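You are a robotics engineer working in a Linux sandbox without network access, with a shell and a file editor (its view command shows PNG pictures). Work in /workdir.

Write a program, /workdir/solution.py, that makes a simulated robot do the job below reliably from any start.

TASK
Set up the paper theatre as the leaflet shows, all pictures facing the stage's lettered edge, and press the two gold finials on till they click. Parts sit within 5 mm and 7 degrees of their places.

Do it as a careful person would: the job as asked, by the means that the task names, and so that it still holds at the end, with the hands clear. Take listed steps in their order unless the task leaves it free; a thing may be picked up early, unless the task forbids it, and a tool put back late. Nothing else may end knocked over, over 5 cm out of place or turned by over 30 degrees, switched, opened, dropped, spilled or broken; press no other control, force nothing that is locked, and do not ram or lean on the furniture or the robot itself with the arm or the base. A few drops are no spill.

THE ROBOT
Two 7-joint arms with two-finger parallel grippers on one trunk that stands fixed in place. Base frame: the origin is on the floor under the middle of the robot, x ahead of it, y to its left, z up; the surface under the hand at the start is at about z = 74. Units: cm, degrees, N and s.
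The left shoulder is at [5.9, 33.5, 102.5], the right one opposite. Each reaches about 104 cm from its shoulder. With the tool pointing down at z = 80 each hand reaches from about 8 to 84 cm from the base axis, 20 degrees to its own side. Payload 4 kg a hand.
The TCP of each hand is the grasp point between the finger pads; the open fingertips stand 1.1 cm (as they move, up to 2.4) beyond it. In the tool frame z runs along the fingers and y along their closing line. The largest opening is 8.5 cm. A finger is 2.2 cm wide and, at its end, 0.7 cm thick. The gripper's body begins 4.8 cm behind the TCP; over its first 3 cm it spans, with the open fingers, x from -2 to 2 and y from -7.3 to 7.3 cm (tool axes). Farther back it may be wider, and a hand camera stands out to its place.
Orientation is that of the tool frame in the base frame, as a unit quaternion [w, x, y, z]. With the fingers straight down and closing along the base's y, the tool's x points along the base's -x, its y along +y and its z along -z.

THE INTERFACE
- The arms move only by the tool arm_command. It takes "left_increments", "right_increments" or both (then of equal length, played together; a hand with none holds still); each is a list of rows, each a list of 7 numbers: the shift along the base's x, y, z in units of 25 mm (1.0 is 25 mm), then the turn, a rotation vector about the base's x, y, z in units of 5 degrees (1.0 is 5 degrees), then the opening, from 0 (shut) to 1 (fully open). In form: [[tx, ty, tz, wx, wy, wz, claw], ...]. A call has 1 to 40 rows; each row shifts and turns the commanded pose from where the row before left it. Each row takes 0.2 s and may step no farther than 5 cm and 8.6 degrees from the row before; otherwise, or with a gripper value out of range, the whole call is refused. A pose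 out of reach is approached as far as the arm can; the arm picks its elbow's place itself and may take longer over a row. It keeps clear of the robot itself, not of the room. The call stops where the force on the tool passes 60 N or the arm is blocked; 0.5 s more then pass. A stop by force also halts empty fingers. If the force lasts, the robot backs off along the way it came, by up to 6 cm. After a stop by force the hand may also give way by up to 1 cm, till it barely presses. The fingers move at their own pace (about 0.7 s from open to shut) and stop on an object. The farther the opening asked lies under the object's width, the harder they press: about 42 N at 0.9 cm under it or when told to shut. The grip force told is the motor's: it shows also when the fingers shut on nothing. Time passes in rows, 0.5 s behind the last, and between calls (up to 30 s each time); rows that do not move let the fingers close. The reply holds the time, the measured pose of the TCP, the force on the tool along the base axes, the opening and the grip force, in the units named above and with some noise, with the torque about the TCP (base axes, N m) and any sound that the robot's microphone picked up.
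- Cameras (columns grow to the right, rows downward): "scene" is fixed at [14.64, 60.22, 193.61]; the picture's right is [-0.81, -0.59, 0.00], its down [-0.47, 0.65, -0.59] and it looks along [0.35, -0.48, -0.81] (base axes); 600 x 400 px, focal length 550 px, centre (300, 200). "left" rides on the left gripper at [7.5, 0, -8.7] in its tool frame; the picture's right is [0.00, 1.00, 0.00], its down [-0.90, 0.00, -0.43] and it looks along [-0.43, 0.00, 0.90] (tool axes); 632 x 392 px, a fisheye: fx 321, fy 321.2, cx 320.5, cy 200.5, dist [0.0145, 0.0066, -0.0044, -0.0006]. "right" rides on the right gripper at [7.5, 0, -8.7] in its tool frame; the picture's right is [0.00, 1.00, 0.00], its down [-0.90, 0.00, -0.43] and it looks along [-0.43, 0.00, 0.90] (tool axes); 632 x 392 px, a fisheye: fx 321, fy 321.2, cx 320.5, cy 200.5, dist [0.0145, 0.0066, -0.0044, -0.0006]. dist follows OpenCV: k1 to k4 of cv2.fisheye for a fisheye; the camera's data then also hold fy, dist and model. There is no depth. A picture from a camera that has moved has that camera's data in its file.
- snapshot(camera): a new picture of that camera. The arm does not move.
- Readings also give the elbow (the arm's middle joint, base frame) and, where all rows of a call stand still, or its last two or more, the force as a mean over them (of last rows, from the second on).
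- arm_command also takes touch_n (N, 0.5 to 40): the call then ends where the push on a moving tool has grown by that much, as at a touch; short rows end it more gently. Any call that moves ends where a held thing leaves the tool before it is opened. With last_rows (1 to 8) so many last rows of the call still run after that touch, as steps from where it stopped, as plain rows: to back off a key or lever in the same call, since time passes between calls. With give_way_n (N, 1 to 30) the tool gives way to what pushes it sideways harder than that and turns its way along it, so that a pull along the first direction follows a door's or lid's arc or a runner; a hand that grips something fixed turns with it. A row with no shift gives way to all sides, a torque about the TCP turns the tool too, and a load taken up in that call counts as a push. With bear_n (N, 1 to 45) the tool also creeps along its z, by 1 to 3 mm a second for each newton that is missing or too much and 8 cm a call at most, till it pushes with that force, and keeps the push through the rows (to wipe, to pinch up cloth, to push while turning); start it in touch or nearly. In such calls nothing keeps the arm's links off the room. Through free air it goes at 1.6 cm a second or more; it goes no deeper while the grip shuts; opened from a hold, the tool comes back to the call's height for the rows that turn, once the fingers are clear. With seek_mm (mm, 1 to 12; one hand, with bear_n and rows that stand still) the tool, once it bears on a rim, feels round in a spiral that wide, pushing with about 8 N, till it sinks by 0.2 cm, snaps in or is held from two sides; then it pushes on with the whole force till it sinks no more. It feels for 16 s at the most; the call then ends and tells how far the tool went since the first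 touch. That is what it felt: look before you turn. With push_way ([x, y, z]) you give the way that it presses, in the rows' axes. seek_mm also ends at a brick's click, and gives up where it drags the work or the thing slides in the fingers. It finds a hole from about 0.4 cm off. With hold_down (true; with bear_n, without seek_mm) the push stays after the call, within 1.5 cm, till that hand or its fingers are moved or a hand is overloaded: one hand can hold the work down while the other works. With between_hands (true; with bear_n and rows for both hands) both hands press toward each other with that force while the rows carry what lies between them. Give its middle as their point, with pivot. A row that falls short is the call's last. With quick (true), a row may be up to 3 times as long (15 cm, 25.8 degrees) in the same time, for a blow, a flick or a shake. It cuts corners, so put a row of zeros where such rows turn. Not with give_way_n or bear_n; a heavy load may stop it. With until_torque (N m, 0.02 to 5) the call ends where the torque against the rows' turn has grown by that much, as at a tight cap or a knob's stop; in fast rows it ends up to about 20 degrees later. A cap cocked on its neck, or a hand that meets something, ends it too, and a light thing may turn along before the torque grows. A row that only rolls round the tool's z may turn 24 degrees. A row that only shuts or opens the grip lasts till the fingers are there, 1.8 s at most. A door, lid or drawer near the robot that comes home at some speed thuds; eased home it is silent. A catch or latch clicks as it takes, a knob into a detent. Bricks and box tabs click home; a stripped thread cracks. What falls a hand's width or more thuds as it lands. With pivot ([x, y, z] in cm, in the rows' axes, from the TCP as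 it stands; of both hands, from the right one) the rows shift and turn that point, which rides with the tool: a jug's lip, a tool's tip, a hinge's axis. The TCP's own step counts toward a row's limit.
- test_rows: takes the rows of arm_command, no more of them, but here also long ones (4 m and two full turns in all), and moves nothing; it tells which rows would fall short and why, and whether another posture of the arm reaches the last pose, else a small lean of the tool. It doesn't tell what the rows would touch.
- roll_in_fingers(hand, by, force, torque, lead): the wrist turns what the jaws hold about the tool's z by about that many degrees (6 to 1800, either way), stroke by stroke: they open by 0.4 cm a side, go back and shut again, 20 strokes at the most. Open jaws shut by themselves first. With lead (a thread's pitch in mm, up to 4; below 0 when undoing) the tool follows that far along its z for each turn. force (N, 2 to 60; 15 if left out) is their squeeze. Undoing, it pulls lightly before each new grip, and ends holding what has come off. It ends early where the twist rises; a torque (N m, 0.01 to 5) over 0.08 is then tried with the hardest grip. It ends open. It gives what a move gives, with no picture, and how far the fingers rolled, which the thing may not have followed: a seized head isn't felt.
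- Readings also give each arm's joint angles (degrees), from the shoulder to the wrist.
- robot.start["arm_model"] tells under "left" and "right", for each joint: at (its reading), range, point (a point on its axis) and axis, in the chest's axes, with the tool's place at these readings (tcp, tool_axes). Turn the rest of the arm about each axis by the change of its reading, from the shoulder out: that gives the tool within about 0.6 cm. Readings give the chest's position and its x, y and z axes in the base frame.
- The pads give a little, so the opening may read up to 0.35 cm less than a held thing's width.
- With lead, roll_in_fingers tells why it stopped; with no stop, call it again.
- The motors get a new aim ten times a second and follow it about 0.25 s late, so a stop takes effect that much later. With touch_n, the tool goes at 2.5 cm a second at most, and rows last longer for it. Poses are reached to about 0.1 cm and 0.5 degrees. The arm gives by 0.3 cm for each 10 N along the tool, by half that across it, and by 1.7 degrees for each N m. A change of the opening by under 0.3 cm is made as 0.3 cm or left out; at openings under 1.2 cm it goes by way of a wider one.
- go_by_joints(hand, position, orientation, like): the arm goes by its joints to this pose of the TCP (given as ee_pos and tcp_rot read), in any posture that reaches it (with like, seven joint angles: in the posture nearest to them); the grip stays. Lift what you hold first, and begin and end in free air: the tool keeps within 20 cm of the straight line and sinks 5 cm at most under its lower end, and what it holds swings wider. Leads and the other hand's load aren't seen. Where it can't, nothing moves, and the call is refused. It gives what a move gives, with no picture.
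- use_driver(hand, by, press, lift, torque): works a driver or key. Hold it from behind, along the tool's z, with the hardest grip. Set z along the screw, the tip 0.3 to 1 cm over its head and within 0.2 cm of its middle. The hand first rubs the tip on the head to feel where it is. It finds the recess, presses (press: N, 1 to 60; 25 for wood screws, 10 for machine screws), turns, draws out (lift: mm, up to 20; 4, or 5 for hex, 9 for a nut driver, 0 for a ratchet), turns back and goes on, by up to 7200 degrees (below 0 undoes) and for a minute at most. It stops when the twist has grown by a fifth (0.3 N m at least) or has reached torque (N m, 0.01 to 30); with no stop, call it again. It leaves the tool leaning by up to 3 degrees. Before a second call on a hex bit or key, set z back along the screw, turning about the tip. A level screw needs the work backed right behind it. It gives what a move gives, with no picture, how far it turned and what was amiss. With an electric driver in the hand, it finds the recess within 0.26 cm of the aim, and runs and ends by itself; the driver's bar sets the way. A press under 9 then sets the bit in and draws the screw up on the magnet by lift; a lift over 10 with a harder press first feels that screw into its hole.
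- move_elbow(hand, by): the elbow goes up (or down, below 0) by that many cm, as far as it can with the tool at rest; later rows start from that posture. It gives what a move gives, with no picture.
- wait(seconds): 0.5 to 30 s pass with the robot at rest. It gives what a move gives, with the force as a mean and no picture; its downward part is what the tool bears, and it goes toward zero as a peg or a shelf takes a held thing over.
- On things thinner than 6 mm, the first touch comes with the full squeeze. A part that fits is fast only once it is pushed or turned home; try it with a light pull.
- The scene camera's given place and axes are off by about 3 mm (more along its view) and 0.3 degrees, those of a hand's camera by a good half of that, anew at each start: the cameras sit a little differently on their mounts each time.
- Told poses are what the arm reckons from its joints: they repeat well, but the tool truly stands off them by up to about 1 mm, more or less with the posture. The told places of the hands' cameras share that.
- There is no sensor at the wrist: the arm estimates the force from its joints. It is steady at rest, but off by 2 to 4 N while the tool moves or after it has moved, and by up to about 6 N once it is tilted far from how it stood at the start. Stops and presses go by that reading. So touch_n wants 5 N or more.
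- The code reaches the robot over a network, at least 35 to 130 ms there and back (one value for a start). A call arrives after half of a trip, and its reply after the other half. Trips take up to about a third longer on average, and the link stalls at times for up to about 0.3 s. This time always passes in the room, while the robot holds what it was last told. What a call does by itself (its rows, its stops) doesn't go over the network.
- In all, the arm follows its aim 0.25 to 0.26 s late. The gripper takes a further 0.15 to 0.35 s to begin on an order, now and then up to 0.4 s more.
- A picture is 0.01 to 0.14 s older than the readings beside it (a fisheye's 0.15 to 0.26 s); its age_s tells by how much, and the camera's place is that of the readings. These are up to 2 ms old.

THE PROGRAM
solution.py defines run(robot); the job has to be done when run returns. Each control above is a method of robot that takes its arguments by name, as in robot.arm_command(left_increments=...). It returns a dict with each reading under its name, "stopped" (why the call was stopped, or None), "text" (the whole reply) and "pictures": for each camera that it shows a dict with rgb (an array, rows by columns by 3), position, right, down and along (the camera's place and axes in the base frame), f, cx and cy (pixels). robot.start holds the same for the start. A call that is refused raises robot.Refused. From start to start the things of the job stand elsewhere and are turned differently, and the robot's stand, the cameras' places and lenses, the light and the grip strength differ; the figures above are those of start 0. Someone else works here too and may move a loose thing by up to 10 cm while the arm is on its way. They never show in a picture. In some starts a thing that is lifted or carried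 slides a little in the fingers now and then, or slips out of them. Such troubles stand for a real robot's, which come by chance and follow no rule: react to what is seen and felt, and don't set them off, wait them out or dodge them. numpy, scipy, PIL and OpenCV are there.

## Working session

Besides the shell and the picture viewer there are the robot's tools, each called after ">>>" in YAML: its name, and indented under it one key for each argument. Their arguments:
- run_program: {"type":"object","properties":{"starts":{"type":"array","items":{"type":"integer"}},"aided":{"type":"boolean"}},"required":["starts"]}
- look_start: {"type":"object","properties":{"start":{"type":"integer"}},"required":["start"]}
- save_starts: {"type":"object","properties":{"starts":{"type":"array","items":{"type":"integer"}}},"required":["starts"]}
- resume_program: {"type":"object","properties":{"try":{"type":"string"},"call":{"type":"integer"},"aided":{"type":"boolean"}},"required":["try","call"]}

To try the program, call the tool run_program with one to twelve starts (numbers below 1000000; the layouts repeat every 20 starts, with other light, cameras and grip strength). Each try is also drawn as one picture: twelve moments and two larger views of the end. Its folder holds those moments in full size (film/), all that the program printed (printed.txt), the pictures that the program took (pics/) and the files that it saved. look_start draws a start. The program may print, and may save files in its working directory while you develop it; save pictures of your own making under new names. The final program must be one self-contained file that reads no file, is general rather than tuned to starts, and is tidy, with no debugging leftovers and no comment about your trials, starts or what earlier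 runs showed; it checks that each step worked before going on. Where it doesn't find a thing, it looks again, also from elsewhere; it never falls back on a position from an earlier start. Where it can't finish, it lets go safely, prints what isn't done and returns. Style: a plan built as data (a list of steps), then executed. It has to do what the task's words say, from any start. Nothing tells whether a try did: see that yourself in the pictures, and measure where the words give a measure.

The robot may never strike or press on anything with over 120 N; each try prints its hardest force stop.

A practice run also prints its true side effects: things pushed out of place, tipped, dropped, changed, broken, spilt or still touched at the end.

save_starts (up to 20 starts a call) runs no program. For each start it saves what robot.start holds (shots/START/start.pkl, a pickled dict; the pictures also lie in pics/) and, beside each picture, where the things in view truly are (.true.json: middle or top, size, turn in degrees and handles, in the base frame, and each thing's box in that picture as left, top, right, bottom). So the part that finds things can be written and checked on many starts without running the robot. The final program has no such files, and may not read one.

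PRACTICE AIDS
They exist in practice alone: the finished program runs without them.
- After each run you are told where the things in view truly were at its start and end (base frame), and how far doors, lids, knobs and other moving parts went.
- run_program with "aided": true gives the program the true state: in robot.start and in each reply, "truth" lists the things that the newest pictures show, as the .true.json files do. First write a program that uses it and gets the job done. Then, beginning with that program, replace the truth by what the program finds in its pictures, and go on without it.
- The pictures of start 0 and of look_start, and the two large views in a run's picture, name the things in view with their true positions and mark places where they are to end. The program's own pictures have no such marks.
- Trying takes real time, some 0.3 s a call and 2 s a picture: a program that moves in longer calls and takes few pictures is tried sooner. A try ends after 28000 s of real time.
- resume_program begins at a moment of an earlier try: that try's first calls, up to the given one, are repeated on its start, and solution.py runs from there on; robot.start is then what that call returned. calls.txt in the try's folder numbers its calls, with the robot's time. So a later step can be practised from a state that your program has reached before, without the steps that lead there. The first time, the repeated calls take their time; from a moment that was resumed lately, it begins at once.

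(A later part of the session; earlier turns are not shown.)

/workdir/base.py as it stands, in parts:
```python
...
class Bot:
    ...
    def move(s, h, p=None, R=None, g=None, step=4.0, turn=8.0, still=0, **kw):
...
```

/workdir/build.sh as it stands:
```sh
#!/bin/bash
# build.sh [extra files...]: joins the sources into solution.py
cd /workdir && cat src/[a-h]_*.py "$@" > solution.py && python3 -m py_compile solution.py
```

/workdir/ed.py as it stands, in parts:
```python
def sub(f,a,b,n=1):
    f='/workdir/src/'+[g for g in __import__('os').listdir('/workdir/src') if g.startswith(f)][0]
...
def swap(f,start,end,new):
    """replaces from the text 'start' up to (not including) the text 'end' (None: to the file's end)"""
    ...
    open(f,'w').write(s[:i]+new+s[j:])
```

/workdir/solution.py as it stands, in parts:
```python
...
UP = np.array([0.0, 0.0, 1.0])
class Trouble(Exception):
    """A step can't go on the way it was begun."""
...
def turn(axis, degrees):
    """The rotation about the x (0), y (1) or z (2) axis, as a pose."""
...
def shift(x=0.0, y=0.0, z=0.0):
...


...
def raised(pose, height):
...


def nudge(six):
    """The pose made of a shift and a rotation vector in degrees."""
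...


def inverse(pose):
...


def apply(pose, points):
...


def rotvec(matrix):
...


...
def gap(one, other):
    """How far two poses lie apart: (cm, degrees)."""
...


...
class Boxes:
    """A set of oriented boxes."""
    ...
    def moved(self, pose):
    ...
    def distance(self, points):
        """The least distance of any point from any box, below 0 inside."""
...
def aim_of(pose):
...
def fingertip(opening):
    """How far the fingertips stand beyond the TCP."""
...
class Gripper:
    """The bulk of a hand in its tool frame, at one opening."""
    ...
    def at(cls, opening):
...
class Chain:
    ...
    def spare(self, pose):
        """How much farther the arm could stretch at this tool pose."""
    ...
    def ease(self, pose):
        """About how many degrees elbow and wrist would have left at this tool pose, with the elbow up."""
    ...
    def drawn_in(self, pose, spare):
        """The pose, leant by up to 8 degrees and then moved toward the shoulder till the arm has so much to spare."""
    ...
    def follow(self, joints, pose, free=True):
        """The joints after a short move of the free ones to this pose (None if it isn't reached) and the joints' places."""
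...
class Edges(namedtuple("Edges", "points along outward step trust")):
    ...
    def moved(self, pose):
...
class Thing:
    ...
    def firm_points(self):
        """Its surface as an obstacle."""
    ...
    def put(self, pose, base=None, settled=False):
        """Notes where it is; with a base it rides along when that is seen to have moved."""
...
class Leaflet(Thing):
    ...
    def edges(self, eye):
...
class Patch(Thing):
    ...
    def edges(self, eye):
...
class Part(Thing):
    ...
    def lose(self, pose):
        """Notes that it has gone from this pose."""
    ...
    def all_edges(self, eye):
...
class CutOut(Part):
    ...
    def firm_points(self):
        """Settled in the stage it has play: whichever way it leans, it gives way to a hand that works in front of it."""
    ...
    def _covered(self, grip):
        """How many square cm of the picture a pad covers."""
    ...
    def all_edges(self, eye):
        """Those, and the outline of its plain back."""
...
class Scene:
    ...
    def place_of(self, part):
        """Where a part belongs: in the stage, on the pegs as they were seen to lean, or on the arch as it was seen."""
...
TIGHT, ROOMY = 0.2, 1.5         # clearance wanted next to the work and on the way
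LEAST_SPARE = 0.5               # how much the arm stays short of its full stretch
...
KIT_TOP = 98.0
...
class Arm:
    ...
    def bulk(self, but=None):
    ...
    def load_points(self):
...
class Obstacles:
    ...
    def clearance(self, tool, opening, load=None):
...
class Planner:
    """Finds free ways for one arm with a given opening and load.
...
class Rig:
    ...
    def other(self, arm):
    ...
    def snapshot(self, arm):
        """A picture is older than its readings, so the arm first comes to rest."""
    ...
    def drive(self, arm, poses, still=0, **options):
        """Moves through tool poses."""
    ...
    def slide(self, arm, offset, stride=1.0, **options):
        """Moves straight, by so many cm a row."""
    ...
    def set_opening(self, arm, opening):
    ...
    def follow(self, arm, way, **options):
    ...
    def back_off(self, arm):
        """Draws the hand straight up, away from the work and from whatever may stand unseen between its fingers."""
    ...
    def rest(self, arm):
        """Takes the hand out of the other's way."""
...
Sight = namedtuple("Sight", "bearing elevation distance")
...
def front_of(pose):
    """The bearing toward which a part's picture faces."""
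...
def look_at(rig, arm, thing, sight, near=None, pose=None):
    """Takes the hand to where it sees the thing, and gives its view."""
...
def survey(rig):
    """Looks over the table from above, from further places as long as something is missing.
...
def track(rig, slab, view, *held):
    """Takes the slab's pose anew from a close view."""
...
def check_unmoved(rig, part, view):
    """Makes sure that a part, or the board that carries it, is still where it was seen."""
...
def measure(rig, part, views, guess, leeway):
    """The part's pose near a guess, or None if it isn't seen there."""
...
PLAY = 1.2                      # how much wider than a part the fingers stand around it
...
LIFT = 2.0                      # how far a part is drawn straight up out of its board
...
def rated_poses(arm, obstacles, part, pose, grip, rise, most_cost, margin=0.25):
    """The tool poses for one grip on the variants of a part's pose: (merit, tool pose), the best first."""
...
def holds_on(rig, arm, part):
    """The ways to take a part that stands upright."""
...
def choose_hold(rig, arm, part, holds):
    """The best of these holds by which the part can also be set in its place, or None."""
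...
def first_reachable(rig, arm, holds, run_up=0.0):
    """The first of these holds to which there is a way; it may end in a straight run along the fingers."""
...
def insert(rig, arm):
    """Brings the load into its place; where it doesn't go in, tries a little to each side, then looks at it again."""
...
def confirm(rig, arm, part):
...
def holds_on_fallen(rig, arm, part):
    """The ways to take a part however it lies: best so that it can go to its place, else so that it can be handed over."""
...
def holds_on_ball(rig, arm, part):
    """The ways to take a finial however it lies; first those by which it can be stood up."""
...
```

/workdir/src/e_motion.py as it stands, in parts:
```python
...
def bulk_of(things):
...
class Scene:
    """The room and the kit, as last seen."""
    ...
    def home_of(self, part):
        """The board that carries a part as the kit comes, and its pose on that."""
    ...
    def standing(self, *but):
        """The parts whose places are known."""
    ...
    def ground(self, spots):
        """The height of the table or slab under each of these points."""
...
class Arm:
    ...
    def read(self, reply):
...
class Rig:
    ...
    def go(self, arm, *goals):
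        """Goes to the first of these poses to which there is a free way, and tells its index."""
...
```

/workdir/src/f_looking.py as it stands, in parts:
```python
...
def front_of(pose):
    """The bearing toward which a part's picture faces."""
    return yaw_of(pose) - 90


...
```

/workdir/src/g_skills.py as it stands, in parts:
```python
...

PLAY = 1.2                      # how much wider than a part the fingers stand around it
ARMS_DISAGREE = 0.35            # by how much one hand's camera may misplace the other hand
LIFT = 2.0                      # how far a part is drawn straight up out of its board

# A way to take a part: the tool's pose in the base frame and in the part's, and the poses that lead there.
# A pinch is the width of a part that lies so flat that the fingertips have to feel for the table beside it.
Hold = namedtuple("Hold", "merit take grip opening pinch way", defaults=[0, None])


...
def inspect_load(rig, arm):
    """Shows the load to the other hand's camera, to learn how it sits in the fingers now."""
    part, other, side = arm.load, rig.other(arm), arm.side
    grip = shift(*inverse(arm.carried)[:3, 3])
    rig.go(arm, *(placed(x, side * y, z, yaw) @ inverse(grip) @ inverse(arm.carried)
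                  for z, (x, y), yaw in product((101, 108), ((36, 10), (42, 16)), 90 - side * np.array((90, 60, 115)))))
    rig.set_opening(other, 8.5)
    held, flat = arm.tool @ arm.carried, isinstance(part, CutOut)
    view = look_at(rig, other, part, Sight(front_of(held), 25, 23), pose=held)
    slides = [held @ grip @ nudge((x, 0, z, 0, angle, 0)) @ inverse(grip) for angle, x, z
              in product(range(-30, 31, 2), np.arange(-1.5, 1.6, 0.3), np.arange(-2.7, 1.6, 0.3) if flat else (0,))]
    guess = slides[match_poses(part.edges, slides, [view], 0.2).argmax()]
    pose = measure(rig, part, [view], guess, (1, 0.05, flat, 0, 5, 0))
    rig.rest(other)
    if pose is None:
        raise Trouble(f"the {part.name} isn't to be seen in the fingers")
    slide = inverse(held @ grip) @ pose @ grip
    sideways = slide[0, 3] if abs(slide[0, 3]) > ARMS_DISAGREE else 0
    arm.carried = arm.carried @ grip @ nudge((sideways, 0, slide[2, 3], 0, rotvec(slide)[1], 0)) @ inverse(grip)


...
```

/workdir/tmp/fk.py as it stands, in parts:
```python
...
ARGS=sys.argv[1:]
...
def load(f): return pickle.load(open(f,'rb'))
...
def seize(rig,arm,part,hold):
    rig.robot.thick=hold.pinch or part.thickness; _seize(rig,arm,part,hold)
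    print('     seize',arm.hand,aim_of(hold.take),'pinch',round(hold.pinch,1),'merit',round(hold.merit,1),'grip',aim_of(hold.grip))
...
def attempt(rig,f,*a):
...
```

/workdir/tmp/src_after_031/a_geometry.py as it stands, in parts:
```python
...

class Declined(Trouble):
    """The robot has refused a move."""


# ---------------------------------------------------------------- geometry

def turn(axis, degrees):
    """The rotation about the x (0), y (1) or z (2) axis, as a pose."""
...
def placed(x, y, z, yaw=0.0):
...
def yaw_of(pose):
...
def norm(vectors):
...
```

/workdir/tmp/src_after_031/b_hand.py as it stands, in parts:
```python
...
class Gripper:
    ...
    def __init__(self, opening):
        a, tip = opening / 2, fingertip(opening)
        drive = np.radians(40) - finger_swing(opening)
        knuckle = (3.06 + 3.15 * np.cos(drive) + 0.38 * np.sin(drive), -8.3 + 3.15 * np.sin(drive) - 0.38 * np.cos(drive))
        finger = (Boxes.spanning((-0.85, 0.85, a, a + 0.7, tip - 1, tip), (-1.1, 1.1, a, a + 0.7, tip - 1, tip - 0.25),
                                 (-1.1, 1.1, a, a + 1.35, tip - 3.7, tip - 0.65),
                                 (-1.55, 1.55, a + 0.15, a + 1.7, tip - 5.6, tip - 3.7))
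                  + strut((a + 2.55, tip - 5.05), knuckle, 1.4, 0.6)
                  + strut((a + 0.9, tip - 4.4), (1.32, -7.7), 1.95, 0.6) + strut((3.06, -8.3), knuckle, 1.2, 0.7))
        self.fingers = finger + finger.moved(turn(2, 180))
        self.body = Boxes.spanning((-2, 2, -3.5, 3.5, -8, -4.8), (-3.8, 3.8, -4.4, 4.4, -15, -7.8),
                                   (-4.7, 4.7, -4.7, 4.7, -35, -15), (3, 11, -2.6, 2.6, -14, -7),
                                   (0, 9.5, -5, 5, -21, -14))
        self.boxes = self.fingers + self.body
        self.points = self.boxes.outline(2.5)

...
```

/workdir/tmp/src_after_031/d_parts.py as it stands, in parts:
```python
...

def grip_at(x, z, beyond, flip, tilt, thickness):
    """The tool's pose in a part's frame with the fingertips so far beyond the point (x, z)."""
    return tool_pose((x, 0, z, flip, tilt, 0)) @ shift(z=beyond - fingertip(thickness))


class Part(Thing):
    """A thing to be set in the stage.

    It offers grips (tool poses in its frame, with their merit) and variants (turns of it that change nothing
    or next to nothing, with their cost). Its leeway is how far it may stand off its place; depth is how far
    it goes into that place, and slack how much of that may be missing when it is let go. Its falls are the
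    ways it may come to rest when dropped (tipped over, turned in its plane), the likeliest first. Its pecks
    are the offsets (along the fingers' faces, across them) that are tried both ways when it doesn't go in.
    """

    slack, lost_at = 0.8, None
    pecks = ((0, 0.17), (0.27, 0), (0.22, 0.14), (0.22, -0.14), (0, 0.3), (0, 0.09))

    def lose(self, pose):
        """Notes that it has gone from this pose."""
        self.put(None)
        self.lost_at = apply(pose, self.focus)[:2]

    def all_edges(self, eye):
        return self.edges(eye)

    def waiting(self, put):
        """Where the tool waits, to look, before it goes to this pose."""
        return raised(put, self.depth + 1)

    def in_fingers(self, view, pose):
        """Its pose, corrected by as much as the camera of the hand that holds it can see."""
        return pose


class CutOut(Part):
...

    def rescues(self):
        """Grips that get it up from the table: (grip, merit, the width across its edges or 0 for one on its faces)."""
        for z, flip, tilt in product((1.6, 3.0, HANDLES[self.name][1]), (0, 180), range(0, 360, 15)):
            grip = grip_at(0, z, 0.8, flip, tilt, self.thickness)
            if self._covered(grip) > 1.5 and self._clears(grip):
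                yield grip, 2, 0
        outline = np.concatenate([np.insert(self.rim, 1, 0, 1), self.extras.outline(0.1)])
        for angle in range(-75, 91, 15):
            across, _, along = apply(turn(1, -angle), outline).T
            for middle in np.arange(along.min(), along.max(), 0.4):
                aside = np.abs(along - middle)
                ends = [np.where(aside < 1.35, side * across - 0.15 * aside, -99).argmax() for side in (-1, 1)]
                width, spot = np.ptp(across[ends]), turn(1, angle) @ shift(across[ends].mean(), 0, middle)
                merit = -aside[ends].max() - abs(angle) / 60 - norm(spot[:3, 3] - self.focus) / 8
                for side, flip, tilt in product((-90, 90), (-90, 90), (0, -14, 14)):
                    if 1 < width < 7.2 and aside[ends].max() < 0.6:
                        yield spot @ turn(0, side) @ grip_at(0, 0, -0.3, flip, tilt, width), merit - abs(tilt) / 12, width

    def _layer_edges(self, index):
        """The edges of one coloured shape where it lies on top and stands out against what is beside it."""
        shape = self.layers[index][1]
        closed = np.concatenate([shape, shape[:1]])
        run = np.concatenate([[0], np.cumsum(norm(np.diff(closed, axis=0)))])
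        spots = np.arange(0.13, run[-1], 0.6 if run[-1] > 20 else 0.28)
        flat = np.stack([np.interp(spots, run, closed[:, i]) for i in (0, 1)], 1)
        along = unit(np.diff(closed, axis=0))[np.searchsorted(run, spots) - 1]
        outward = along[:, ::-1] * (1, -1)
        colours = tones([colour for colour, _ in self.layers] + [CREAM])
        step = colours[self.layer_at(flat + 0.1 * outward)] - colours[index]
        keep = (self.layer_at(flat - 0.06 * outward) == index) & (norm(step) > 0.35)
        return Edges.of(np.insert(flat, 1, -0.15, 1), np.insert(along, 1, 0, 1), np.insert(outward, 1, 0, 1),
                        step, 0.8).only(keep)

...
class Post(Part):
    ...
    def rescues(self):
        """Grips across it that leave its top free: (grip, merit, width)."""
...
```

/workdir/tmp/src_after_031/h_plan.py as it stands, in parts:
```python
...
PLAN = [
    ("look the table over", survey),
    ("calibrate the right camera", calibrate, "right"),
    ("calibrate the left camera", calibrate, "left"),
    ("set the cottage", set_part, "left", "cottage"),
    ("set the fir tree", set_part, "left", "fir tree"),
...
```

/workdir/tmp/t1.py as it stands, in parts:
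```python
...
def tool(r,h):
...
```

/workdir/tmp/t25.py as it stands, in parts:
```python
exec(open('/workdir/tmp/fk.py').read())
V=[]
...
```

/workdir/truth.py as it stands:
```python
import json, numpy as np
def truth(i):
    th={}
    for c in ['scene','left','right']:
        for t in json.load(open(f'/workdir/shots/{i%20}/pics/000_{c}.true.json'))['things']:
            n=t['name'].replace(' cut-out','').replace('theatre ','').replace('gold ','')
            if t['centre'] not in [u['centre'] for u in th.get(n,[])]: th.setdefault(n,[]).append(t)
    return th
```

```bash
cd /workdir && cp -r src tmp/src_032 && cat > tmp/e.py <<'EOF'
from ed import *
sub('a','''class Declined(Trouble):
    """The robot has refused a move."""
''','''class Declined(Trouble):
    """The robot has refused a move."""


class Gripless(Trouble):
    """A hand finds no grip on a part."""
''')
sub('b','''(3, 11, -2.6, 2.6, -14, -7),
                                   (0, 9.5, -5, 5, -21, -14))''','''(3, 11, -2.6, 2.6, -14, -7),
                                   (0, 9.5, -5, 5, -21, -14), (-5.5, 0, -2, 2, -12.4, -8.3))''')
# holds
sub('g','''# A way to take a part: the tool's pose in the base frame and in the part's, and the poses that lead there.
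# A pinch is the width of a part that lies so flat that the fingertips have to feel for the table beside it.
Hold = namedtuple("Hold", "merit take grip opening pinch way", defaults=[0, None])
''','')
sub('g','''PLAY = 1.2                      # how much wider than a part the fingers stand around it
''','')
sub('g','''LIFT = 2.0                      # how far a part is drawn straight up out of its board

''','''LIFT = 2.0                      # how far a part is drawn straight up out of its board
''')
sub('d','''def grip_at(x, z, beyond, flip, tilt, thickness):''','''PLAY = 1.2                      # how much wider than a part the fingers stand around it

# A way to take a part: where the tool goes, its pose in the part's frame once it holds, and the poses that lead there.
# A pinch is the width of a part that lies so flat that the fingertips have to feel for the table beside it.
Hold = namedtuple("Hold", "merit take grip opening pinch way", defaults=[0, None])


def grip_at(x, z, beyond, flip, tilt, thickness):''')
sub('d','''    It offers grips (tool poses in its frame, with their merit) and variants (turns of it that change nothing
    or next to nothing, with their cost). Its leeway is how far it may stand off its place; depth is how far
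    it goes into that place, and slack how much of that may be missing when it is let go. Its falls are the
    ways it may come to rest when dropped (tipped over, turned in its plane), the likeliest first. Its pecks
    are the offsets (along the fingers' faces, across them) that are tried both ways when it doesn't go in.
''','''    It offers grips (tool poses in its frame, with their merit) and variants (turns of it that change nothing
    or next to nothing, with their cost). Its leeway is how far it may stand off its place; depth is how far
    it goes into that place, and slack how much of that may be missing when it is let go. Its pecks are the
    offsets (along the fingers' faces, across them) that are tried both ways when it doesn't go in. Its falls
    are the ways it may come to rest when dropped (tipped over, turned in its plane), the likeliest first;
    its rescues are the holds, in its own frame, that get it up from there.
''')
swap('d','''    def rescues(self):
        """Grips that get it up from the table''','''    def _layer_edges''','''    def rescues(self):
        return [*self._scoops(), *self._pinches()]

    def _scoops(self):
        """Holds on its faces, all round its rim; the fingers may come in aslant under an edge, and turn it as they shut."""
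        stride = max(len(self.rim) // 40, 16)
        along = (np.roll(self.rim, -4, 0) - np.roll(self.rim, 4, 0))[::stride]
        for (x, z), (dx, dz), swerve, flip in product_of(self.rim[::stride], along):
            pass

''')
EOF
python3 - <<'EOF'
exec(open('/workdir/lib.py').read())
sc=Scene()
for n in ('backdrop','snail','tulip','arch','fir tree'):
    p=sc.parts[n]; r=p.rim; print(n,len(r),np.sum(r[:,0]*np.roll(r[:,1],-1)-r[:,1]*np.roll(r[:,0],-1))/2, norm(np.diff(r,axis=0)).mean(), len(list(p.rescues())), len(p.grips))
EOF
```

```text
backdrop 884 -336.04879999999997 0.08145175552569674 38 90
snail 248 -21.6592 0.08564561890823681 636 84
tulip 404 -27.6496 0.08700020005740529 580 90
arch 517 -57.05400000000002 0.0826686809269572 290 64
fir tree 481 -39.527799999999985 0.08536656504583885 390 82
```

```bash
cd /workdir && python3 - <<'EOF'
s=open('/workdir/tmp/e.py').read()
s=s[:s.index("swap('d','''    def rescues(self):")]
open('/workdir/tmp/e.py','w').write(s)
EOF
cat >> tmp/e.py <<'EOF'
swap('d','''    def rescues(self):
        """Grips that get it up from the table''','''    def _layer_edges''','''    def rescues(self):
        outline = np.concatenate([np.insert(self.rim, 1, 0, 1), self.extras.outline(0.1)])
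        return [*self._scoops(outline), *self._pinches(outline)]

    def _scoops(self, outline):
        """Holds on its faces, from all round. The fingers may come in aslant under an edge, and turn it as they shut."""
        for angle in range(0, 360, 18):
            across, _, along = apply(turn(1, -angle), outline).T
            for middle, beyond, flip in product(np.linspace(across.min(), across.max(), 9)[1:-1], (1.0, 2.2), (0, 180)):
                edge = turn(1, angle) @ shift(middle, 0, along[np.abs(across - middle) < 1.1].max())
                fingers = grip_at(0, 0, beyond, flip, 0, self.thickness)
                covered, lever = self._covered(edge @ fingers), norm(edge[:3, 3] - self.focus)
                for slant in (0, -20, 20, -35, 35, -50, 50) if covered > 1.6 and self._clears(edge @ fingers) else ():
                    opening = self.thickness + beyond * np.tan(np.radians(abs(slant))) + PLAY
                    take = edge @ turn(0, slant) @ shift(y=np.sign(slant) * (0.45 - opening / 2)) @ fingers
                    yield Hold(covered / 2 - lever / 8 - abs(slant) / 12, take, edge @ fingers, opening)

    def _pinches(self, outline):
        """Holds across its edges."""
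        for angle in range(-75, 91, 15):
            across, _, along = apply(turn(1, -angle), outline).T
            for middle in np.arange(along.min(), along.max(), 0.4):
                aside = np.abs(along - middle)
                ends = [np.where(aside < 1.35, side * across - 0.15 * aside, -99).argmax() for side in (-1, 1)]
                width, spot = np.ptp(across[ends]), turn(1, angle) @ shift(across[ends].mean(), 0, middle)
                merit = -aside[ends].max() - abs(angle) / 60 - norm(spot[:3, 3] - self.focus) / 8
                for side, flip, tilt in product((-90, 90), (-90, 90), (0, -14, 14)):
                    if 1 < width < 7.2 and aside[ends].max() < 0.6:
                        grip = spot @ turn(0, side) @ grip_at(0, 0, -0.3, flip, tilt, width)
                        yield Hold(merit - abs(tilt) / 12, grip, grip, width + PLAY, width)

''')
swap('d','''    def rescues(self):
        """Grips across it''','''    @staticmethod
    def band''','''    def rescues(self):
        for z, tilt in product((4, 7, 10, 14), (-110, -90, -70, -55, -42, 42, 55, 70, 90, 110)):
            grip = grip_at(0, z, -0.3, 0, tilt, self.thickness)
            for spin in range(0, 360, 15) if self._clears(grip) else ():
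                yield Hold(-abs(z - 9) / 4, turn(2, spin) @ grip, grip, self.thickness + PLAY, self.thickness)

''')
swap('d','''    def _clears(self, grip):''','''    def rescues(self):
        outline''','')
sub('d','''    def all_edges(self, eye):
        return self.edges(eye)

    def waiting''','''    def all_edges(self, eye):
        return self.edges(eye)

    def _clears(self, grip):
        """Whether nothing but the pads touches it in this grip."""
        gripper = Gripper.at(self.thickness)
        return min(gripper.body.distance(apply(inverse(grip), self.points)),
                   self.extras.distance(apply(grip, gripper.points))) > 0.35

    def waiting''')
sub('d','''    slack, lost_at = 0.8, None
''','''    slack, extras, lost_at = 0.8, Boxes(), None
''')
swap('g','''def first_reachable(''','''def puts_for''','''def first_reachable(rig, arm, holds, run_up=0.0):
    """The first of these holds to which there is a way, and room to lift; it may end in a straight run along the fingers."""
    obstacles = rig.obstacles(arm)
    roomy = (hold for hold in holds if rig.obstacles(arm, hold.part).clearance(raised(hold.take, LIFT), hold.opening) > TIGHT)
    return None


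''')
EOF
python3 - <<'EOF'
s=open('/workdir/tmp/e.py').read()
s=s[:s.index("swap('g','''def first_reachable(")]
open('/workdir/tmp/e.py','w').write(s)
EOF
cat >> tmp/e.py <<'EOF'
swap('g','''def first_reachable(''','''def puts_for''','''def first_reachable(rig, arm, part, holds, run_up=0.0):
    """The first of these holds with a way to it and room to lift; the way may end in a straight run along the fingers."""
    around, others = rig.obstacles(arm), rig.obstacles(arm, part)
    roomy = (hold for hold in holds
             if all(others.clearance(raised(hold.take, rise), hold.opening - PLAY) > TIGHT for rise in (LIFT / 2, LIFT)))
    for hold in islice(roomy, 60):
        route = Planner(arm, around, hold.opening).route(arm.tool, arm.joints, hold.take @ shift(z=-run_up))
        if route:
            return hold._replace(way=route[0] + [hold.take @ shift(z=1 - back) for back in np.arange(run_up, 0, -1)])
    return None


def seize(rig, arm, part, hold):
    """Brings the fingers around a part, shuts them and notes how it sits in them."""
    rig.set_opening(arm, hold.opening)
    split = max((index + 1 for index, step in enumerate(hold.way)
                 if isinstance(step, Leap) or gap(step, hold.take)[0] > 3.5), default=0)
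    rig.follow(arm, hold.way[:split])
    if rig.other(arm).load is not part:
        check_unmoved(rig, part, rig.snapshot(arm))
    rig.follow(arm, hold.way[split:], touch_n=12)
    if hold.pinch and rig.slide(arm, 1.3 * arm.tool[:3, 2], 0.15, touch_n=6)["stopped"]:
        rig.slide(arm, (fingertip(arm.opening) - fingertip(hold.pinch)) * arm.tool[:3, 2])
    off = inverse(arm.tool) @ hold.take
    rig.set_opening(arm, hold.pinch - 0.6 if hold.pinch > part.thickness else 0.0)
    if not arm.asked + 0.15 < arm.opening < hold.opening - PLAY + 0.5:
        rig.set_opening(arm, hold.opening)
        raise Trouble(f"the fingers missed the {part.name}")
    arm.load, arm.carried = part, nudge((off[0, 3], 0, off[2, 3], 0, rotvec(off)[1], 0)) @ inverse(hold.grip)
    part.put(None)


def pick_up(rig, arm, part, hold):
    """Seizes a part and lifts it till all of it hangs free."""
    bottom = part.firm_points()[:, 2].min()
    seize(rig, arm, part, hold)
    rig.slide(arm, (LIFT + max(bottom - apply(arm.tool, arm.load_points())[:, 2].min(), 0)) * UP, 0.7)


def take(rig, arm, part, anyhow):
    """Looks at a part on its board, grips it and draws it out: so that it can go on to its place, or else anyhow."""
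    def best_hold():
        holds = sorted(holds_on(rig, arm, part), key=lambda hold: -hold.merit)
        hold = choose_hold(rig, arm, part, holds) or anyhow and first_reachable(rig, arm, part, holds)
        if not hold:
            raise Gripless(f"the {arm.hand} hand finds no grip for the {part.name}")
        return hold

    board = part.base
    rig.set_opening(arm, part.thickness + PLAY)
    near = best_hold().take
    beside = front_of(part.pose) if isinstance(part, CutOut) else aim_of(near)[3] + 90
    view = look_at(rig, arm, part, Sight(beside, 52, 19), near)
    track(rig, board, view)
    pose = measure(rig, part, [view], part.pose, part.leeway)
    if pose is None:
        part.lose(part.pose)
        raise Trouble(f"the {part.name} isn't to be seen on its board")
    part.put(pose, board)
    pick_up(rig, arm, part, best_hold())


def fetch(rig, first, part):
    """Takes a part from its board with this arm, or else with the other one; gives that arm."""
    for anyhow, arm in product((False, True), (first, rig.other(first))):
        rig.rest(rig.other(arm))
        with suppress(Gripless):
            take(rig, arm, part, anyhow)
            return arm
    raise Trouble(f"no hand finds a grip for the {part.name}")


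''')
swap('g','''def holds_on_fallen(''','''def offers''','''def holds_on_fallen(rig, arm, part):
    """The ways to take a part however it lies: best so that it can go to its place, else so that it can be handed over."""
    obstacles, place, holds = rig.obstacles(arm, part), rig.scene.place_of(part), []
    usual = [Hold(merit, variant @ grip, grip, part.thickness + PLAY)
             for variant, cost in part.variants if not cost for grip, merit in part.grips]
    others = [apply(hold.take, Gripper.at(hold.opening).points) for hold in usual[::3]]
    for hold in usual + part.rescues():
        take, width = part.pose @ hold.take, hold.opening - PLAY
        if take[2, 2] > 0.1 or arm.chain.spare(raised(take, 5)) < LEAST_SPARE or arm.chain.ease(take) < 6:
            continue
        room = min(obstacles.clearance(take @ shift(z=-back), width + play) for back, play in ((0, 0), (0, PLAY), (2, PLAY)))
        if room < TIGHT:
            continue
        if hold.pinch <= part.thickness and rated_poses(arm, obstacles, part, place, hold.grip, part.depth + 1, 2):
            freedom = 5.0
        else:
            freedom = min(np.median([Gripper.at(width).boxes.moved(hold.grip).distance(points) for points in others]), 2.0)
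        if freedom > 0.4:
            holds.append(hold._replace(merit=hold.merit + min(room, 1) + freedom - 2 * take[2, 2], take=take))
    return sorted(holds, key=lambda hold: -hold.merit)


def gather(rig, part):
    """Picks a fallen part up with the nearer hand, or else the other one; gives that arm."""
    for arm in (rig.nearest(part), rig.other(rig.nearest(part))):
        rig.rest(rig.other(arm))
        hold = first_reachable(rig, arm, part, holds_on_fallen(rig, arm, part), 4.0)
        if hold is not None:
            pick_up(rig, arm, part, hold)
            return arm
    raise Trouble(f"no hand finds a grip on the fallen {part.name}")


''')
sub('g','''first_reachable(rig, taker, holds_on_fallen(rig, taker, part)[:40], 4.0)''','''first_reachable(rig, taker, part, holds_on_fallen(rig, taker, part), 4.0)''')
sub('g','''first_reachable(rig, arm, holds_on_ball(rig, arm, part))''','''first_reachable(rig, arm, part, holds_on_ball(rig, arm, part))''')
sub('g','''    rig.rest(rig.other(arm))
    if part.base in scene.boards:
        take(rig, arm, part)
''','''    elif part.base in scene.boards:
        arm = fetch(rig, arm, part)
    rig.rest(rig.other(arm))
''')
sub('g','''    if rig.clicks == part.clicks_before:
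        confirm(rig, arm, part)
''','''    if rig.clicks == part.clicks_before:
        arm = rig.nearest(part)
        rig.rest(rig.other(arm))
        confirm(rig, arm, part)
''')
sub('h','''        arm = rig.arms["left" if part.pose[1, 3] > 0 else "right"]
''','''        arm = rig.nearest(part)
''')
sub('f','''        arm = rig.arms["left" if patch.pose[1, 3] > 0 else "right"]
''','''        arm = rig.nearest(patch)
''')
sub('e','''    def obstacles(self, arm, *but):''','''    def nearest(self, thing):
        return self.arms["left" if thing.pose[1, 3] > 0 else "right"]

    def obstacles(self, arm, *but):''')
swap('e','''    def back_off(self, arm):''','''    def rest(self, arm):''','''    def back_off(self, arm):
        """Draws the hand away from the work and from what may stand unseen between its fingers: up, or else backward."""
        rise = min(KIT_TOP - arm.bulk().outline()[:, 2].min(), 12)
        room = partial(self.obstacles(arm).clearance, opening=arm.opening, load=arm.load_points())
        for way in (rise * UP, -7 * arm.tool[:3, 2]) if rise > 1 else ():
            poses = [arm.chain.drawn_in(shift(*offset) @ arm.tool, LEAST_SPARE) for offset in np.linspace(0, way, 9)[1:]]
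            if min(map(room, poses)) > min(TIGHT, room(arm.tool) - 0.5):
                return self.drive(arm, poses, touch_n=20)

''')
sub('h','''    for arm in rig.arms.values():
        rig.back_off(arm)
    survey(rig)''','''    for arm in sorted(rig.arms.values(), key=lambda arm: arm.load is not None):
        rig.back_off(arm)
    survey(rig)''')
EOF
PYTHONPATH=$PYTHONPATH:/workdir python3 tmp/e.py && ./build.sh && cp tmp/solution_032.py solution.py && python3 - <<'EOF'
exec(open('/workdir/lib.py').read())
import time
sc=Scene()
for n in ('backdrop','snail','tulip','arch','fir tree','first post'):
    t=time.time(); p=sc.parts[n]; print(n,len(list(p.rescues())),time.time()-t)
EOF
```

```text
backdrop 1974 0.22297406196594238
snail 2438 0.14820265769958496
tulip 2192 0.17080044746398926
arch 796 0.15523552894592285
fir tree 1816 0.12337088584899902
first post 936 0.018779993057250977
```

```bash
cd /workdir && cat > tmp/t30.py <<'EOF'
"""synthetic fallen parts: t30.py seed count name,name"""
exec(open('/workdir/tmp/fk.py').read())
from scipy.optimize import minimize
seed,count=int(ARGS[0]),int(ARGS[1]); names=ARGS[2].split(',')
runs=sorted(r.split('/')[-1] for r in glob.glob('/workdir/runs/03[13]_start*'))
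_print=print
def lying(rig,part,rs):
    sc=rig.scene; b,l=sc.home_of(part); home=apply(b.pose@l,part.focus); place=apply(sc.place_of(part),part.focus)
    for _ in range(200):
        t=0 if rs.rand()<.6 else rs.rand(); spot=(home*(1-t)+place*t)[:2]+rs.randn(2)*5
        com=part.points.mean(0); pts=part.points if not isinstance(part,CutOut) else np.concatenate([part.points+(0,s*.15,0) for s in(-1,1)])
        base=turn(2,rs.uniform(0,360))@turn(0,rs.choice([-90,90]))@shift(*-com)
        def pose(v):
            P=shift(*spot,0)@nudge((0,0,0,v[0],v[1],0))@base; q=apply(P,pts); return raised(P,(sc.ground(q)-q[:,2]).max())
        v=minimize(lambda v:apply(pose(v),com)[2],(0,0),method='Nelder-Mead',options=dict(initial_simplex=[(0,0),(5,0),(0,5)],xatol=.1,fatol=.005)).x
        P=pose(v); q=apply(P,pts)
        if bulk_of(sc.standing(part)).distance(q)>.2 and bulk_of([sc.leaflet]).distance(q)>.2 and q[:,1].min()>sc.wall and np.abs(v).max()<40: return P
for k in range(seed,seed+count):
    rs=np.random.RandomState(k); name=names[k%len(names)]; name=name.replace('_',' ')
    step=[i for i,s in enumerate(PLAN) if s[-1]==name][0]
    while True:
        run=runs[rs.randint(len(runs))]; f=sorted(glob.glob(f'/workdir/runs/{run}/step{step:02d}_*'))
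        if f: break
    rig=at(run,load(f[0])); part=rig.scene.parts[name]; pose=lying(rig,part,rs)
    if pose is None: continue
    part.put(None); part.lost_at=pose[:2,3]
    def find_fallen(rig,part): part.put(pose)
    print(k,run,name,apply(pose,part.focus),'up',pose[:3,2],'front',-pose[:3,1],flush=True)
    attempt(rig,set_part,PLAN[step][2],name)
EOF
sed -i 's/rig.robot.thick=hold.pinch or part.thickness; _seize/rig.robot.thick=hold.pinch or part.thickness; _seize/' tmp/fk.py
export OMP_NUM_THREADS=1; (timeout 560 python3 tmp/t30.py 0 16 first_post,second_post > tmp/a1.txt 2>&1 &  timeout 560 python3 tmp/t30.py 100 12 backdrop,arch > tmp/a2.txt 2>&1; wait); cut -c1-200 tmp/a1.txt tmp/a2.txt
```

```text
0 033_start163 first post [ 67.3 -33.8  76.2] up [-0.8 -0.6  0. ] front [-0. -0. -1.]
Traceback (most recent call last):
  File "/workdir/tmp/t30.py", line 29, in <module>
    attempt(rig,set_part,PLAN[step][2],name)
    ~~~~~~~^^^^^^^^^^^^^^^^^^^^^^^^^^^^^^^^^
  File "<string>", line 37, in attempt
  File "/workdir/src/g_skills.py", line 349, in set_part
    arm = gather(rig, part)
  File "/workdir/src/g_skills.py", line 295, in gather
    hold = first_reachable(rig, arm, part, holds_on_fallen(rig, arm, part), 4.0)
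                                           ~~~~~~~~~~~~~~~^^^^^^^^^^^^^^^^
  File "/workdir/src/g_skills.py", line 275, in holds_on_fallen
    for hold in usual + part.rescues():
                ~~~~~~^~~~~~~~~~~~~~~~
TypeError: can only concatenate list (not "generator") to list
100 031_start154 backdrop [68.2 38.3 75.8] up [-0.9 -0.4  0. ] front [0. 0. 1.]
     TROUBLE no hand finds a grip on the fallen backdrop robot 3 cpu 5 ['set_part', 'gather']
101 031_start157 arch [ 68.2 -38.4  76.7] up [-0.9 -0.3 -0.3] front [-0.2 -0.1  1. ]
     seize right [ 68.  -43.   78.8 -69.5  -0.   15. ] pinch 4.4 merit 1.6 grip [ -4.2  -2.5   2.2 -90.  -90.  -90. ]
     seize left [ 47.8   0.7 109.1 165.  -55.   -0. ] pinch 0 merit 9.0 grip [ -0.2   0.    4.  180.  -10.    0. ]
     OK robot 88 cpu 19
102 031_start146 backdrop [69.2 23.5 76.3] up [ 0.1  1.  -0.1] front [-0.  -0.1 -1. ]
     seize left [  58.6   17.7   78.2 -106.6    6.7   41.2] pinch 0 merit 3.2 grip [ 11.5   0.    3.7  -0.  -72.    0. ]
     TROUBLE the left hand has no free way robot 32 cpu 9 ['set_part', 'inspect_load', 'go', 'go']
103 031_start153 arch [ 60.5 -37.7  76.7] up [ 0.5 -0.8 -0.3] front [-0.1  0.2 -1. ]
     seize right [ 57.9 -41.4  78.8  31.9   0.   15.1] pinch 4.4 merit 1.6 grip [ -4.2   2.5   2.2  -0.    0.  -90. ]
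     seize left [ 38.9   3.1 115.  -15.    9.    0. ] pinch 0 merit 5.5 grip [  8.3  -0.    3.9 180.   54.    0. ]
     seize right [ 44.2 -14.  100.1 105.    0.    0. ] pinch 0 merit 11.0 grip [-0.  0.  4. -0.  0.  0.]
     OK robot 186 cpu 196
104 031_start151 backdrop [72.5 42.6 75.8] up [-0.6 -0.8  0. ] front [0. 0. 1.]
     seize left [ 65.9  52.4  77.4  52.1   0.  -40. ] pinch 0 merit -1.0 grip [ 12.4   0.    6.1  -0.  -90.    0. ]
     TROUBLE the left hand has no free way robot 30 cpu 49 ['set_part', 'hand_over', 'go', 'go']
105 031_start146 arch [ 65.4 -37.7  76.7] up [ 0.5  0.8 -0.3] front [0.1 0.2 1. ]
     seize right [ 62.7 -34.   78.8 149.8  -0.   15. ] pinch 4.4 merit 1.6 grip [ -4.2  -2.5   2.2 -90.  -90.  -90. ]
     seize left [ 41.7   1.7 101.5  15.   25.    0. ] pinch 0 merit 6.0 grip [  0.4   0.    3.9  -0.  -20.    0. ]
     OK robot 94 cpu 15
106 033_start170 backdrop [70.6 24.  75.8] up [-0.8 -0.6  0. ] front [0. 0. 1.]
     TROUBLE no hand finds a grip on the fallen backdrop robot 3 cpu 5 ['set_part', 'gather']
107 033_start172 arch [ 56.4 -30.2  76.7] up [-0.8  0.6 -0.3] front [-0.2  0.2  1. ]
     seize right [  52.5  -32.6   78.8 -125.1    0.    15.1] pinch 4.4 merit 1.6 grip [ -4.2  -2.5   2.2 -90.  -90.  -90. ]
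     seize left [  48.    10.8  110.  -150.     9.     0. ] pinch 0 merit 5.5 grip [  8.3  -0.    3.9 180.   54.    0. ]
     seize right [ 44.2 -14.  100.1 105.    0.    0. ] pinch 0 merit 11.0 grip [-0.  0.  4. -0.  0.  0.]
     OK robot 159 cpu 187
108 031_start149 backdrop [79.1 36.7 75.5] up [-0.5 -0.9  0.1] front [0.1 0.  1. ]
     TROUBLE no hand finds a grip on the fallen backdrop robot 15 cpu 4 ['set_part', 'gather']
109 031_start152 arch [ 45.4 -25.5  76.2] up [ 0.5 -0.8 -0.2] front [-0.   0.2 -1. ]
     seize right [ 42.5 -29.3  78.1  32.4   4.7  11.4] pinch 4.4 merit 2.3 grip [ -4.2   2.5   2.2  -0.    0.  -90. ]
     seize left [  42.9    7.9  104.1 -150.     9.     0. ] pinch 0 merit 5.5 grip [-8.3  0.   3.9 -0.  54.   0. ]
     OK robot 145 cpu 21
110 031_start146 backdrop [76.  30.  75.8] up [-1.  -0.3  0. ] front [0. 0. 1.]
     TROUBLE no hand finds a grip on the fallen backdrop robot 11 cpu 5 ['set_part', 'gather']
111 033_start163 arch [ 73.1 -42.4  76.7] up [-0.9 -0.3 -0.3] front [-0.2 -0.1  1. ]
     seize right [ 72.5 -46.9  78.8 -73.7  -0.   15. ] pinch 4.4 merit 2.3 grip [ -4.2  -2.5   2.2 -90.  -90.  -90. ]
     seize left [ 47.1   0.9 110.1 -15.   45.    0. ] pinch 0 merit 5.7 grip [-0.   0.   5.2 -0.   0.   0. ]
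     OK robot 107 cpu 14
```

```bash
cd /workdir && cat > tmp/e.py <<'EOF'
from ed import *
sub('g','usual + part.rescues():','[*usual, *part.rescues()]:')
sub('f','''    return yaw_of(pose) - 90
''','''    return np.degrees(np.arctan2(-pose[1, 1], -pose[0, 1]))
''')
sub('g','''    rig.go(arm, *(placed(x, side * y, z, yaw) @ inverse(grip) @ inverse(arm.carried)
                  for z, (x, y), yaw in product((101, 108), ((36, 10), (42, 16)), 90 - side * np.array((90, 60, 115)))))
''','''    shows = product((0, -30, 30, -55, 55), (101, 108), ((36, 10), (42, 16)), (90, 60, 115))
    rig.go(arm, *(placed(x, side * y, z, 90 - side * yaw) @ turn(1, slant) @ inverse(arm.carried @ grip)
                  for slant, z, (x, y), yaw in shows))
''')
EOF
PYTHONPATH=$PYTHONPATH:/workdir python3 tmp/e.py; export OMP_NUM_THREADS=1; (timeout 560 python3 tmp/t30.py 0 16 first_post,second_post > tmp/a1.txt 2>&1 &  (WHY=3 python3 tmp/t30.py 104 1 backdrop;  python3 tmp/t30.py 102 1 backdrop; python3 -m cProfile -s cumtime tmp/t30.py 103 1 arch | head -40 ) > tmp/a2.txt 2>&1; wait); cut -c1-200 tmp/a1.txt tmp/a2.txt
```

```text
0 033_start163 first post [ 67.3 -33.8  76.2] up [-0.8 -0.6  0. ] front [-0. -0. -1.]
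     seize right [  68.2  -33.2   78.8 -145.   -20.    -0. ] pinch 1.4 merit 7.2 grip [-2.6  0.  10.9 -0.  70.   0. ]
     OK robot 57 cpu 10
1 031_start151 second post [55.5  3.  77.6] up [-0.6 -0.8  0. ] front [0. 0. 1.]
     seize left [56.8  4.5 80.3 49.6  0.   0. ] pinch 1.4 merit 7.7 grip [  2.7   0.   10.   -0.  -90.    0. ]
     OK robot 57 cpu 13
2 031_start154 first post [ 59.1 -33.6  76.2] up [ 0.8 -0.6  0. ] front [ 0. -0. -1.]
     seize right [ 57.5 -32.5  78.9 145.6   0.    0. ] pinch 1.4 merit 7.4 grip [  2.7   0.   10.   -0.  -90.    0. ]
     OK robot 47 cpu 10
3 031_start156 second post [ 65.6 -29.5  76.2] up [0.5 0.9 0. ] front [ 0.  0. -1.]
     seize right [  64.6  -31.3   78.9 -120.6    0.     0. ] pinch 1.4 merit 7.7 grip [  2.7   0.   10.   -0.  -90.    0. ]
     seize left [ 39.6   1.4 102.5   5.    0.   -0. ] pinch 0 merit 6.9 grip [-0.   0.  15.5 -0.   0.   0. ]
     OK robot 60 cpu 79
4 033_start170 first post [ 61.7 -36.7  76.2] up [ 0.9 -0.4  0. ] front [ 0. -0. -1.]
     seize right [ 63.5 -37.6  78.9 -26.7   0.   -0. ] pinch 1.4 merit 6.3 grip [-2.7  0.  14.  -0.  90.   0. ]
     OK robot 84 cpu 26
5 031_start149 second post [ 73.2 -27.6  76.2] up [0.1 1.  0. ] front [-0. -0.  1.]
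     seize right [ 73.  -29.6  78.9 -97.4   0.    0. ] pinch 1.4 merit 7.7 grip [  2.7   0.   10.   -0.  -90.    0. ]
     seize left [ 39.1   3.8 101.1 161.3  -1.1  25.7] pinch 0 merit 10.2 grip [-0.2  0.  15.5 -0.  15.   0. ]
     OK robot 82 cpu 47
6 031_start156 first post [ 60.3 -29.8  76.2] up [ 1.  -0.2  0. ] front [-0.  0.  1.]
     seize right [ 58.3 -29.5  78.9 170.8   0.    0. ] pinch 1.4 merit 7.7 grip [  2.7   0.   10.   -0.  -90.    0. ]
     OK robot 45 cpu 20
7 031_start150 second post [ 73.2 -36.9  76.4] up [-0.9 -0.5  0.1] front [0.1 0.1 1. ]
     seize right [ 77.4 -35.3  78.2  26.8  11.2  14.8] pinch 1.4 merit 7.4 grip [  2.6   0.    7.9  -0.  -70.    0. ]
     OK robot 60 cpu 11
8 031_start149 first post [ 62.8 -23.9  76.2] up [-0.9 -0.4  0. ] front [-0. -0. -1.]
     seize right [ 64.6 -23.   78.9  24.6   0.    0. ] pinch 1.4 merit 7.7 grip [  2.7   0.   10.   -0.  -90.    0. ]
     OK robot 70 cpu 16
9 033_start178 second post [49.5 -8.5 77.6] up [ 0.9 -0.5  0. ] front [-0.  0.  1.]
     seize right [ 45.2  -6.   80.3 150.1   0.    0. ] pinch 1.4 merit 7.3 grip [  2.7   0.    7.   -0.  -90.    0. ]
     seize left [  40.5    5.1   98.8 -115.9   92.2   20.7] pinch 1.4 merit 5.0 grip [-2.6  0.  10.9 -0.  70.   0. ]
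     OK robot 129 cpu 34
10 031_start155 first post [ 52.  -41.2  76.2] up [-0.9 -0.5  0. ] front [-0. -0. -1.]
     seize right [ 56.3 -38.7  78.9  29.5   0.    0. ] pinch 1.4 merit 7.4 grip [  2.7   0.    7.   -0.  -90.    0. ]
     OK robot 53 cpu 9
11 033_start172 second post [ 67.1 -35.6  76.2] up [-0.9 -0.5  0. ] front [-0. -0. -1.]
     seize right [ 68.9 -34.7  78.9  27.4   0.    0. ] pinch 1.4 merit 7.7 grip [  2.7   0.   10.   -0.  -90.    0. ]
     OK robot 57 cpu 7
12 031_start157 first post [ 61.5 -28.7  76.2] up [ 0.2 -1.   0. ] front [ 0. -0. -1.]
     seize right [ 61.1 -26.7  78.9 102.2   0.    0. ] pinch 1.4 merit 7.7 grip [  2.7   0.   10.   -0.  -90.    0. ]
     OK robot 80 cpu 59
13 033_start174 second post [ 81.5 -31.5  75.3] up [ 0.4 -0.9 -0.1] front [-0.3  0.  -1. ]
     seize right [ 81.8 -33.9  77.6 111.7   7.4 -13.9] pinch 1.4 merit 6.4 grip [  2.7   0.   14.   -0.  -90.    0. ]
     OK robot 52 cpu 9
14 031_start157 first post [ 69.4 -18.6  76.3] up [ 0.9 -0.3  0.1] front [ 0.1 -0.2 -1. ]
     seize right [ 67.5 -16.8  78.4 159.5  -8.6  25. ] pinch 1.4 merit 7.5 grip [  2.7   0.   10.   -0.  -90.    0. ]
     OK robot 77 cpu 63
15 031_start154 second post [ 69.9 -18.4  76.3] up [-0.9 -0.3  0.1] front [-0.1 -0.2 -1. ]
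     seize right [  71.1  -17.5   78.6 -158.7  -12.1   10.2] pinch 1.4 merit 7.3 grip [-2.6  0.  10.9 -0.  70.   0. ]
     OK robot 66 cpu 22
104 031_start151 backdrop [72.5 42.6 75.8] up [-0.6 -0.8  0. ] front [0. 0. 1.]
     seize left [ 65.9  52.4  77.4  52.1   0.  -40. ] pinch 0 merit -1.0 grip [ 12.4   0.    6.1  -0.  -90.    0. ]
goals 30
from [ 65.9  52.4  95.6  52.1   0.  -40. ] J [ -33.   40.    5.   80.  -50.   60. -169.] clear 2.0 link 26.6 to [ 40.   0.  97.  75. -90.   0.] clear 2.0 spare 30.6
  twist 0 (array([  4.,  54.,   0., 111., -79.,  93., 165.]), 10, np.float64(10.4))
  twist -15 (array([ -6.,  55., -15., 111., -75.,  82., 163.]), 12, np.float64(10.4))
   looooooooooooooooooooooooooooooooooo 
from [ 65.9  52.4  95.6  52.1   0.  -40. ] J [ -33.   40.    5.   80.  -50.   60. -169.] clear 2.0 link 26.6 to [ 42.  -6. 100.  75. -90.   0.] clear 2.0 spare 28.0
  twist 0 (array([ 12.,  51.,   0., 106., -87.,  91., 157.]), 18, np.float64(12.5))
  twist -15 (array([  2.,  53., -15., 106., -81.,  81., 156.]), 19, np.float64(12.5))
   looooooxoxxooxxxxxoxxoxoxxxxxxxxxxxx 
from [ 65.9  52.4  95.6  52.1   0.  -40. ] J [ -33.   40.    5.   80.  -50.   60. -169.] clear 2.0 link 26.6 to [ 42.  -6. 100.  90. -90.   0.] clear 2.0 spare 36.1
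  twist 0 (array([  12.,   48.,    0.,  122., -102.,   88.,  170.]), 5, np.float64(16.4))
  twist -15 (array([   2.,   49.,  -15.,  121., -100.,   77.,  172.]), 3, np.float64(16.4))
   looxoxxoxxoxxxoxxoxxxxoxxxxxxxxxxxxx 
     TROUBLE the left hand has no free way robot 30 cpu 66 ['set_part', 'hand_over', 'go', 'go']
102 031_start146 backdrop [69.2 23.5 76.3] up [ 0.1  1.  -0.1] front [-0.  -0.1 -1. ]
     seize left [  58.6   17.7   78.2 -106.6    6.7   41.2] pinch 0 merit 3.2 grip [ 11.5   0.    3.7  -0.  -72.    0. ]
     TROUBLE the left hand has no free way robot 32 cpu 47 ['set_part', 'inspect_load', 'go', 'go']
103 031_start153 arch [ 60.5 -37.7  76.7] up [ 0.5 -0.8 -0.3] front [-0.1  0.2 -1. ]
     seize right [ 57.9 -41.4  78.8  31.9   0.   15.1] pinch 4.4 merit 1.6 grip [ -4.2   2.5   2.2  -0.    0.  -90. ]
     seize left [ 38.9   3.1 115.  -15.    9.    0. ] pinch 0 merit 5.5 grip [  8.3  -0.    3.9 180.   54.    0. ]
     seize right [ 44.2 -14.  100.1 105.    0.    0. ] pinch 0 merit 11.0 grip [-0.  0.  4. -0.  0.  0.]
     OK robot 186 cpu 227
         25562229 function calls (25388840 primitive calls) in 227.903 seconds

   Ordered by: cumulative time

   ncalls  tottime  percall  cumtime  percall filename:lineno(function)
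    522/1    0.011    0.000  227.912  227.912 {built-in method builtins.exec}
        1    0.000    0.000  227.912  227.912 t30.py:1(<module>)
        1    0.000    0.000  226.758  226.758 <string>:35(attempt)
        1    0.001    0.001  226.758  226.758 g_skills.py:342(set_part)
        2    0.003    0.001  221.144  110.572 g_skills.py:315(hand_over)
      198    0.081    0.000  209.254    1.057 e_motion.py:264(route)
        6    0.019    0.003  188.068   31.345 g_skills.py:33(choose_hold)
    61792    3.653    0.000  187.730    0.003 e_motion.py:132(clearance)
   219994   23.664    0.000  183.130    0.001 a_geometry.py:133(distance)
     4628    0.217    0.000  155.932    0.034 e_motion.py:203(glide)
     4583    0.015    0.000  146.763    0.032 e_motion.py:158(free_legs)
     4628    1.098    0.000  145.276    0.031 e_motion.py:181(clear_poses)
     3192    0.009    0.000  140.023    0.044 e_motion.py:276(<lambda>)
  1495648  137.138    0.000  137.138    0.000 {method 'reduce' of 'numpy.ufunc' objects}
207652/112378    0.214    0.000  128.581    0.001 {built-in method builtins.sorted}
      825    0.004    0.000  128.467    0.156 e_motion.py:161(<genexpr>)
   307577    0.220    0.000   96.459    0.000 {method 'max' of 'numpy.ndarray' objects}
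   307577    0.109    0.000   96.239    0.000 _methods.py:41(_amax)
133442/77302    0.087    0.000   49.306    0.001 {built-in method builtins.all}
     3446    0.019    0.000   49.190    0.014 e_motion.py:277(<lambda>)
     3446    0.292    0.000   49.166    0.014 e_motion.py:240(can_leap)
   176966    0.142    0.000   35.822    0.000 {method 'sum' of 'numpy.ndarray' objects}
   176966    0.066    0.000   35.680    0.000 _methods.py:49(_sum)
   179102   25.976    0.000   25.976    0.000 a_geometry.py:130(_local)
       13    0.001    0.000   19.988    1.538 e_motion.py:386(route)
       11    0.000    0.000   19.652    1.787 <string>:20(go)
       11    0.000    0.000   19.652    1.787 e_motion.py:397(go)
       91    0.003    0.000   19.001    0.209 g_skills.py:39(<lambda>)
     1817    0.052    0.000   18.281    0.010 e_motion.py:160(<genexpr>)
        3    0.043    0.014   13.844    4.615 g_skills.py:270(holds_on_fallen)
```

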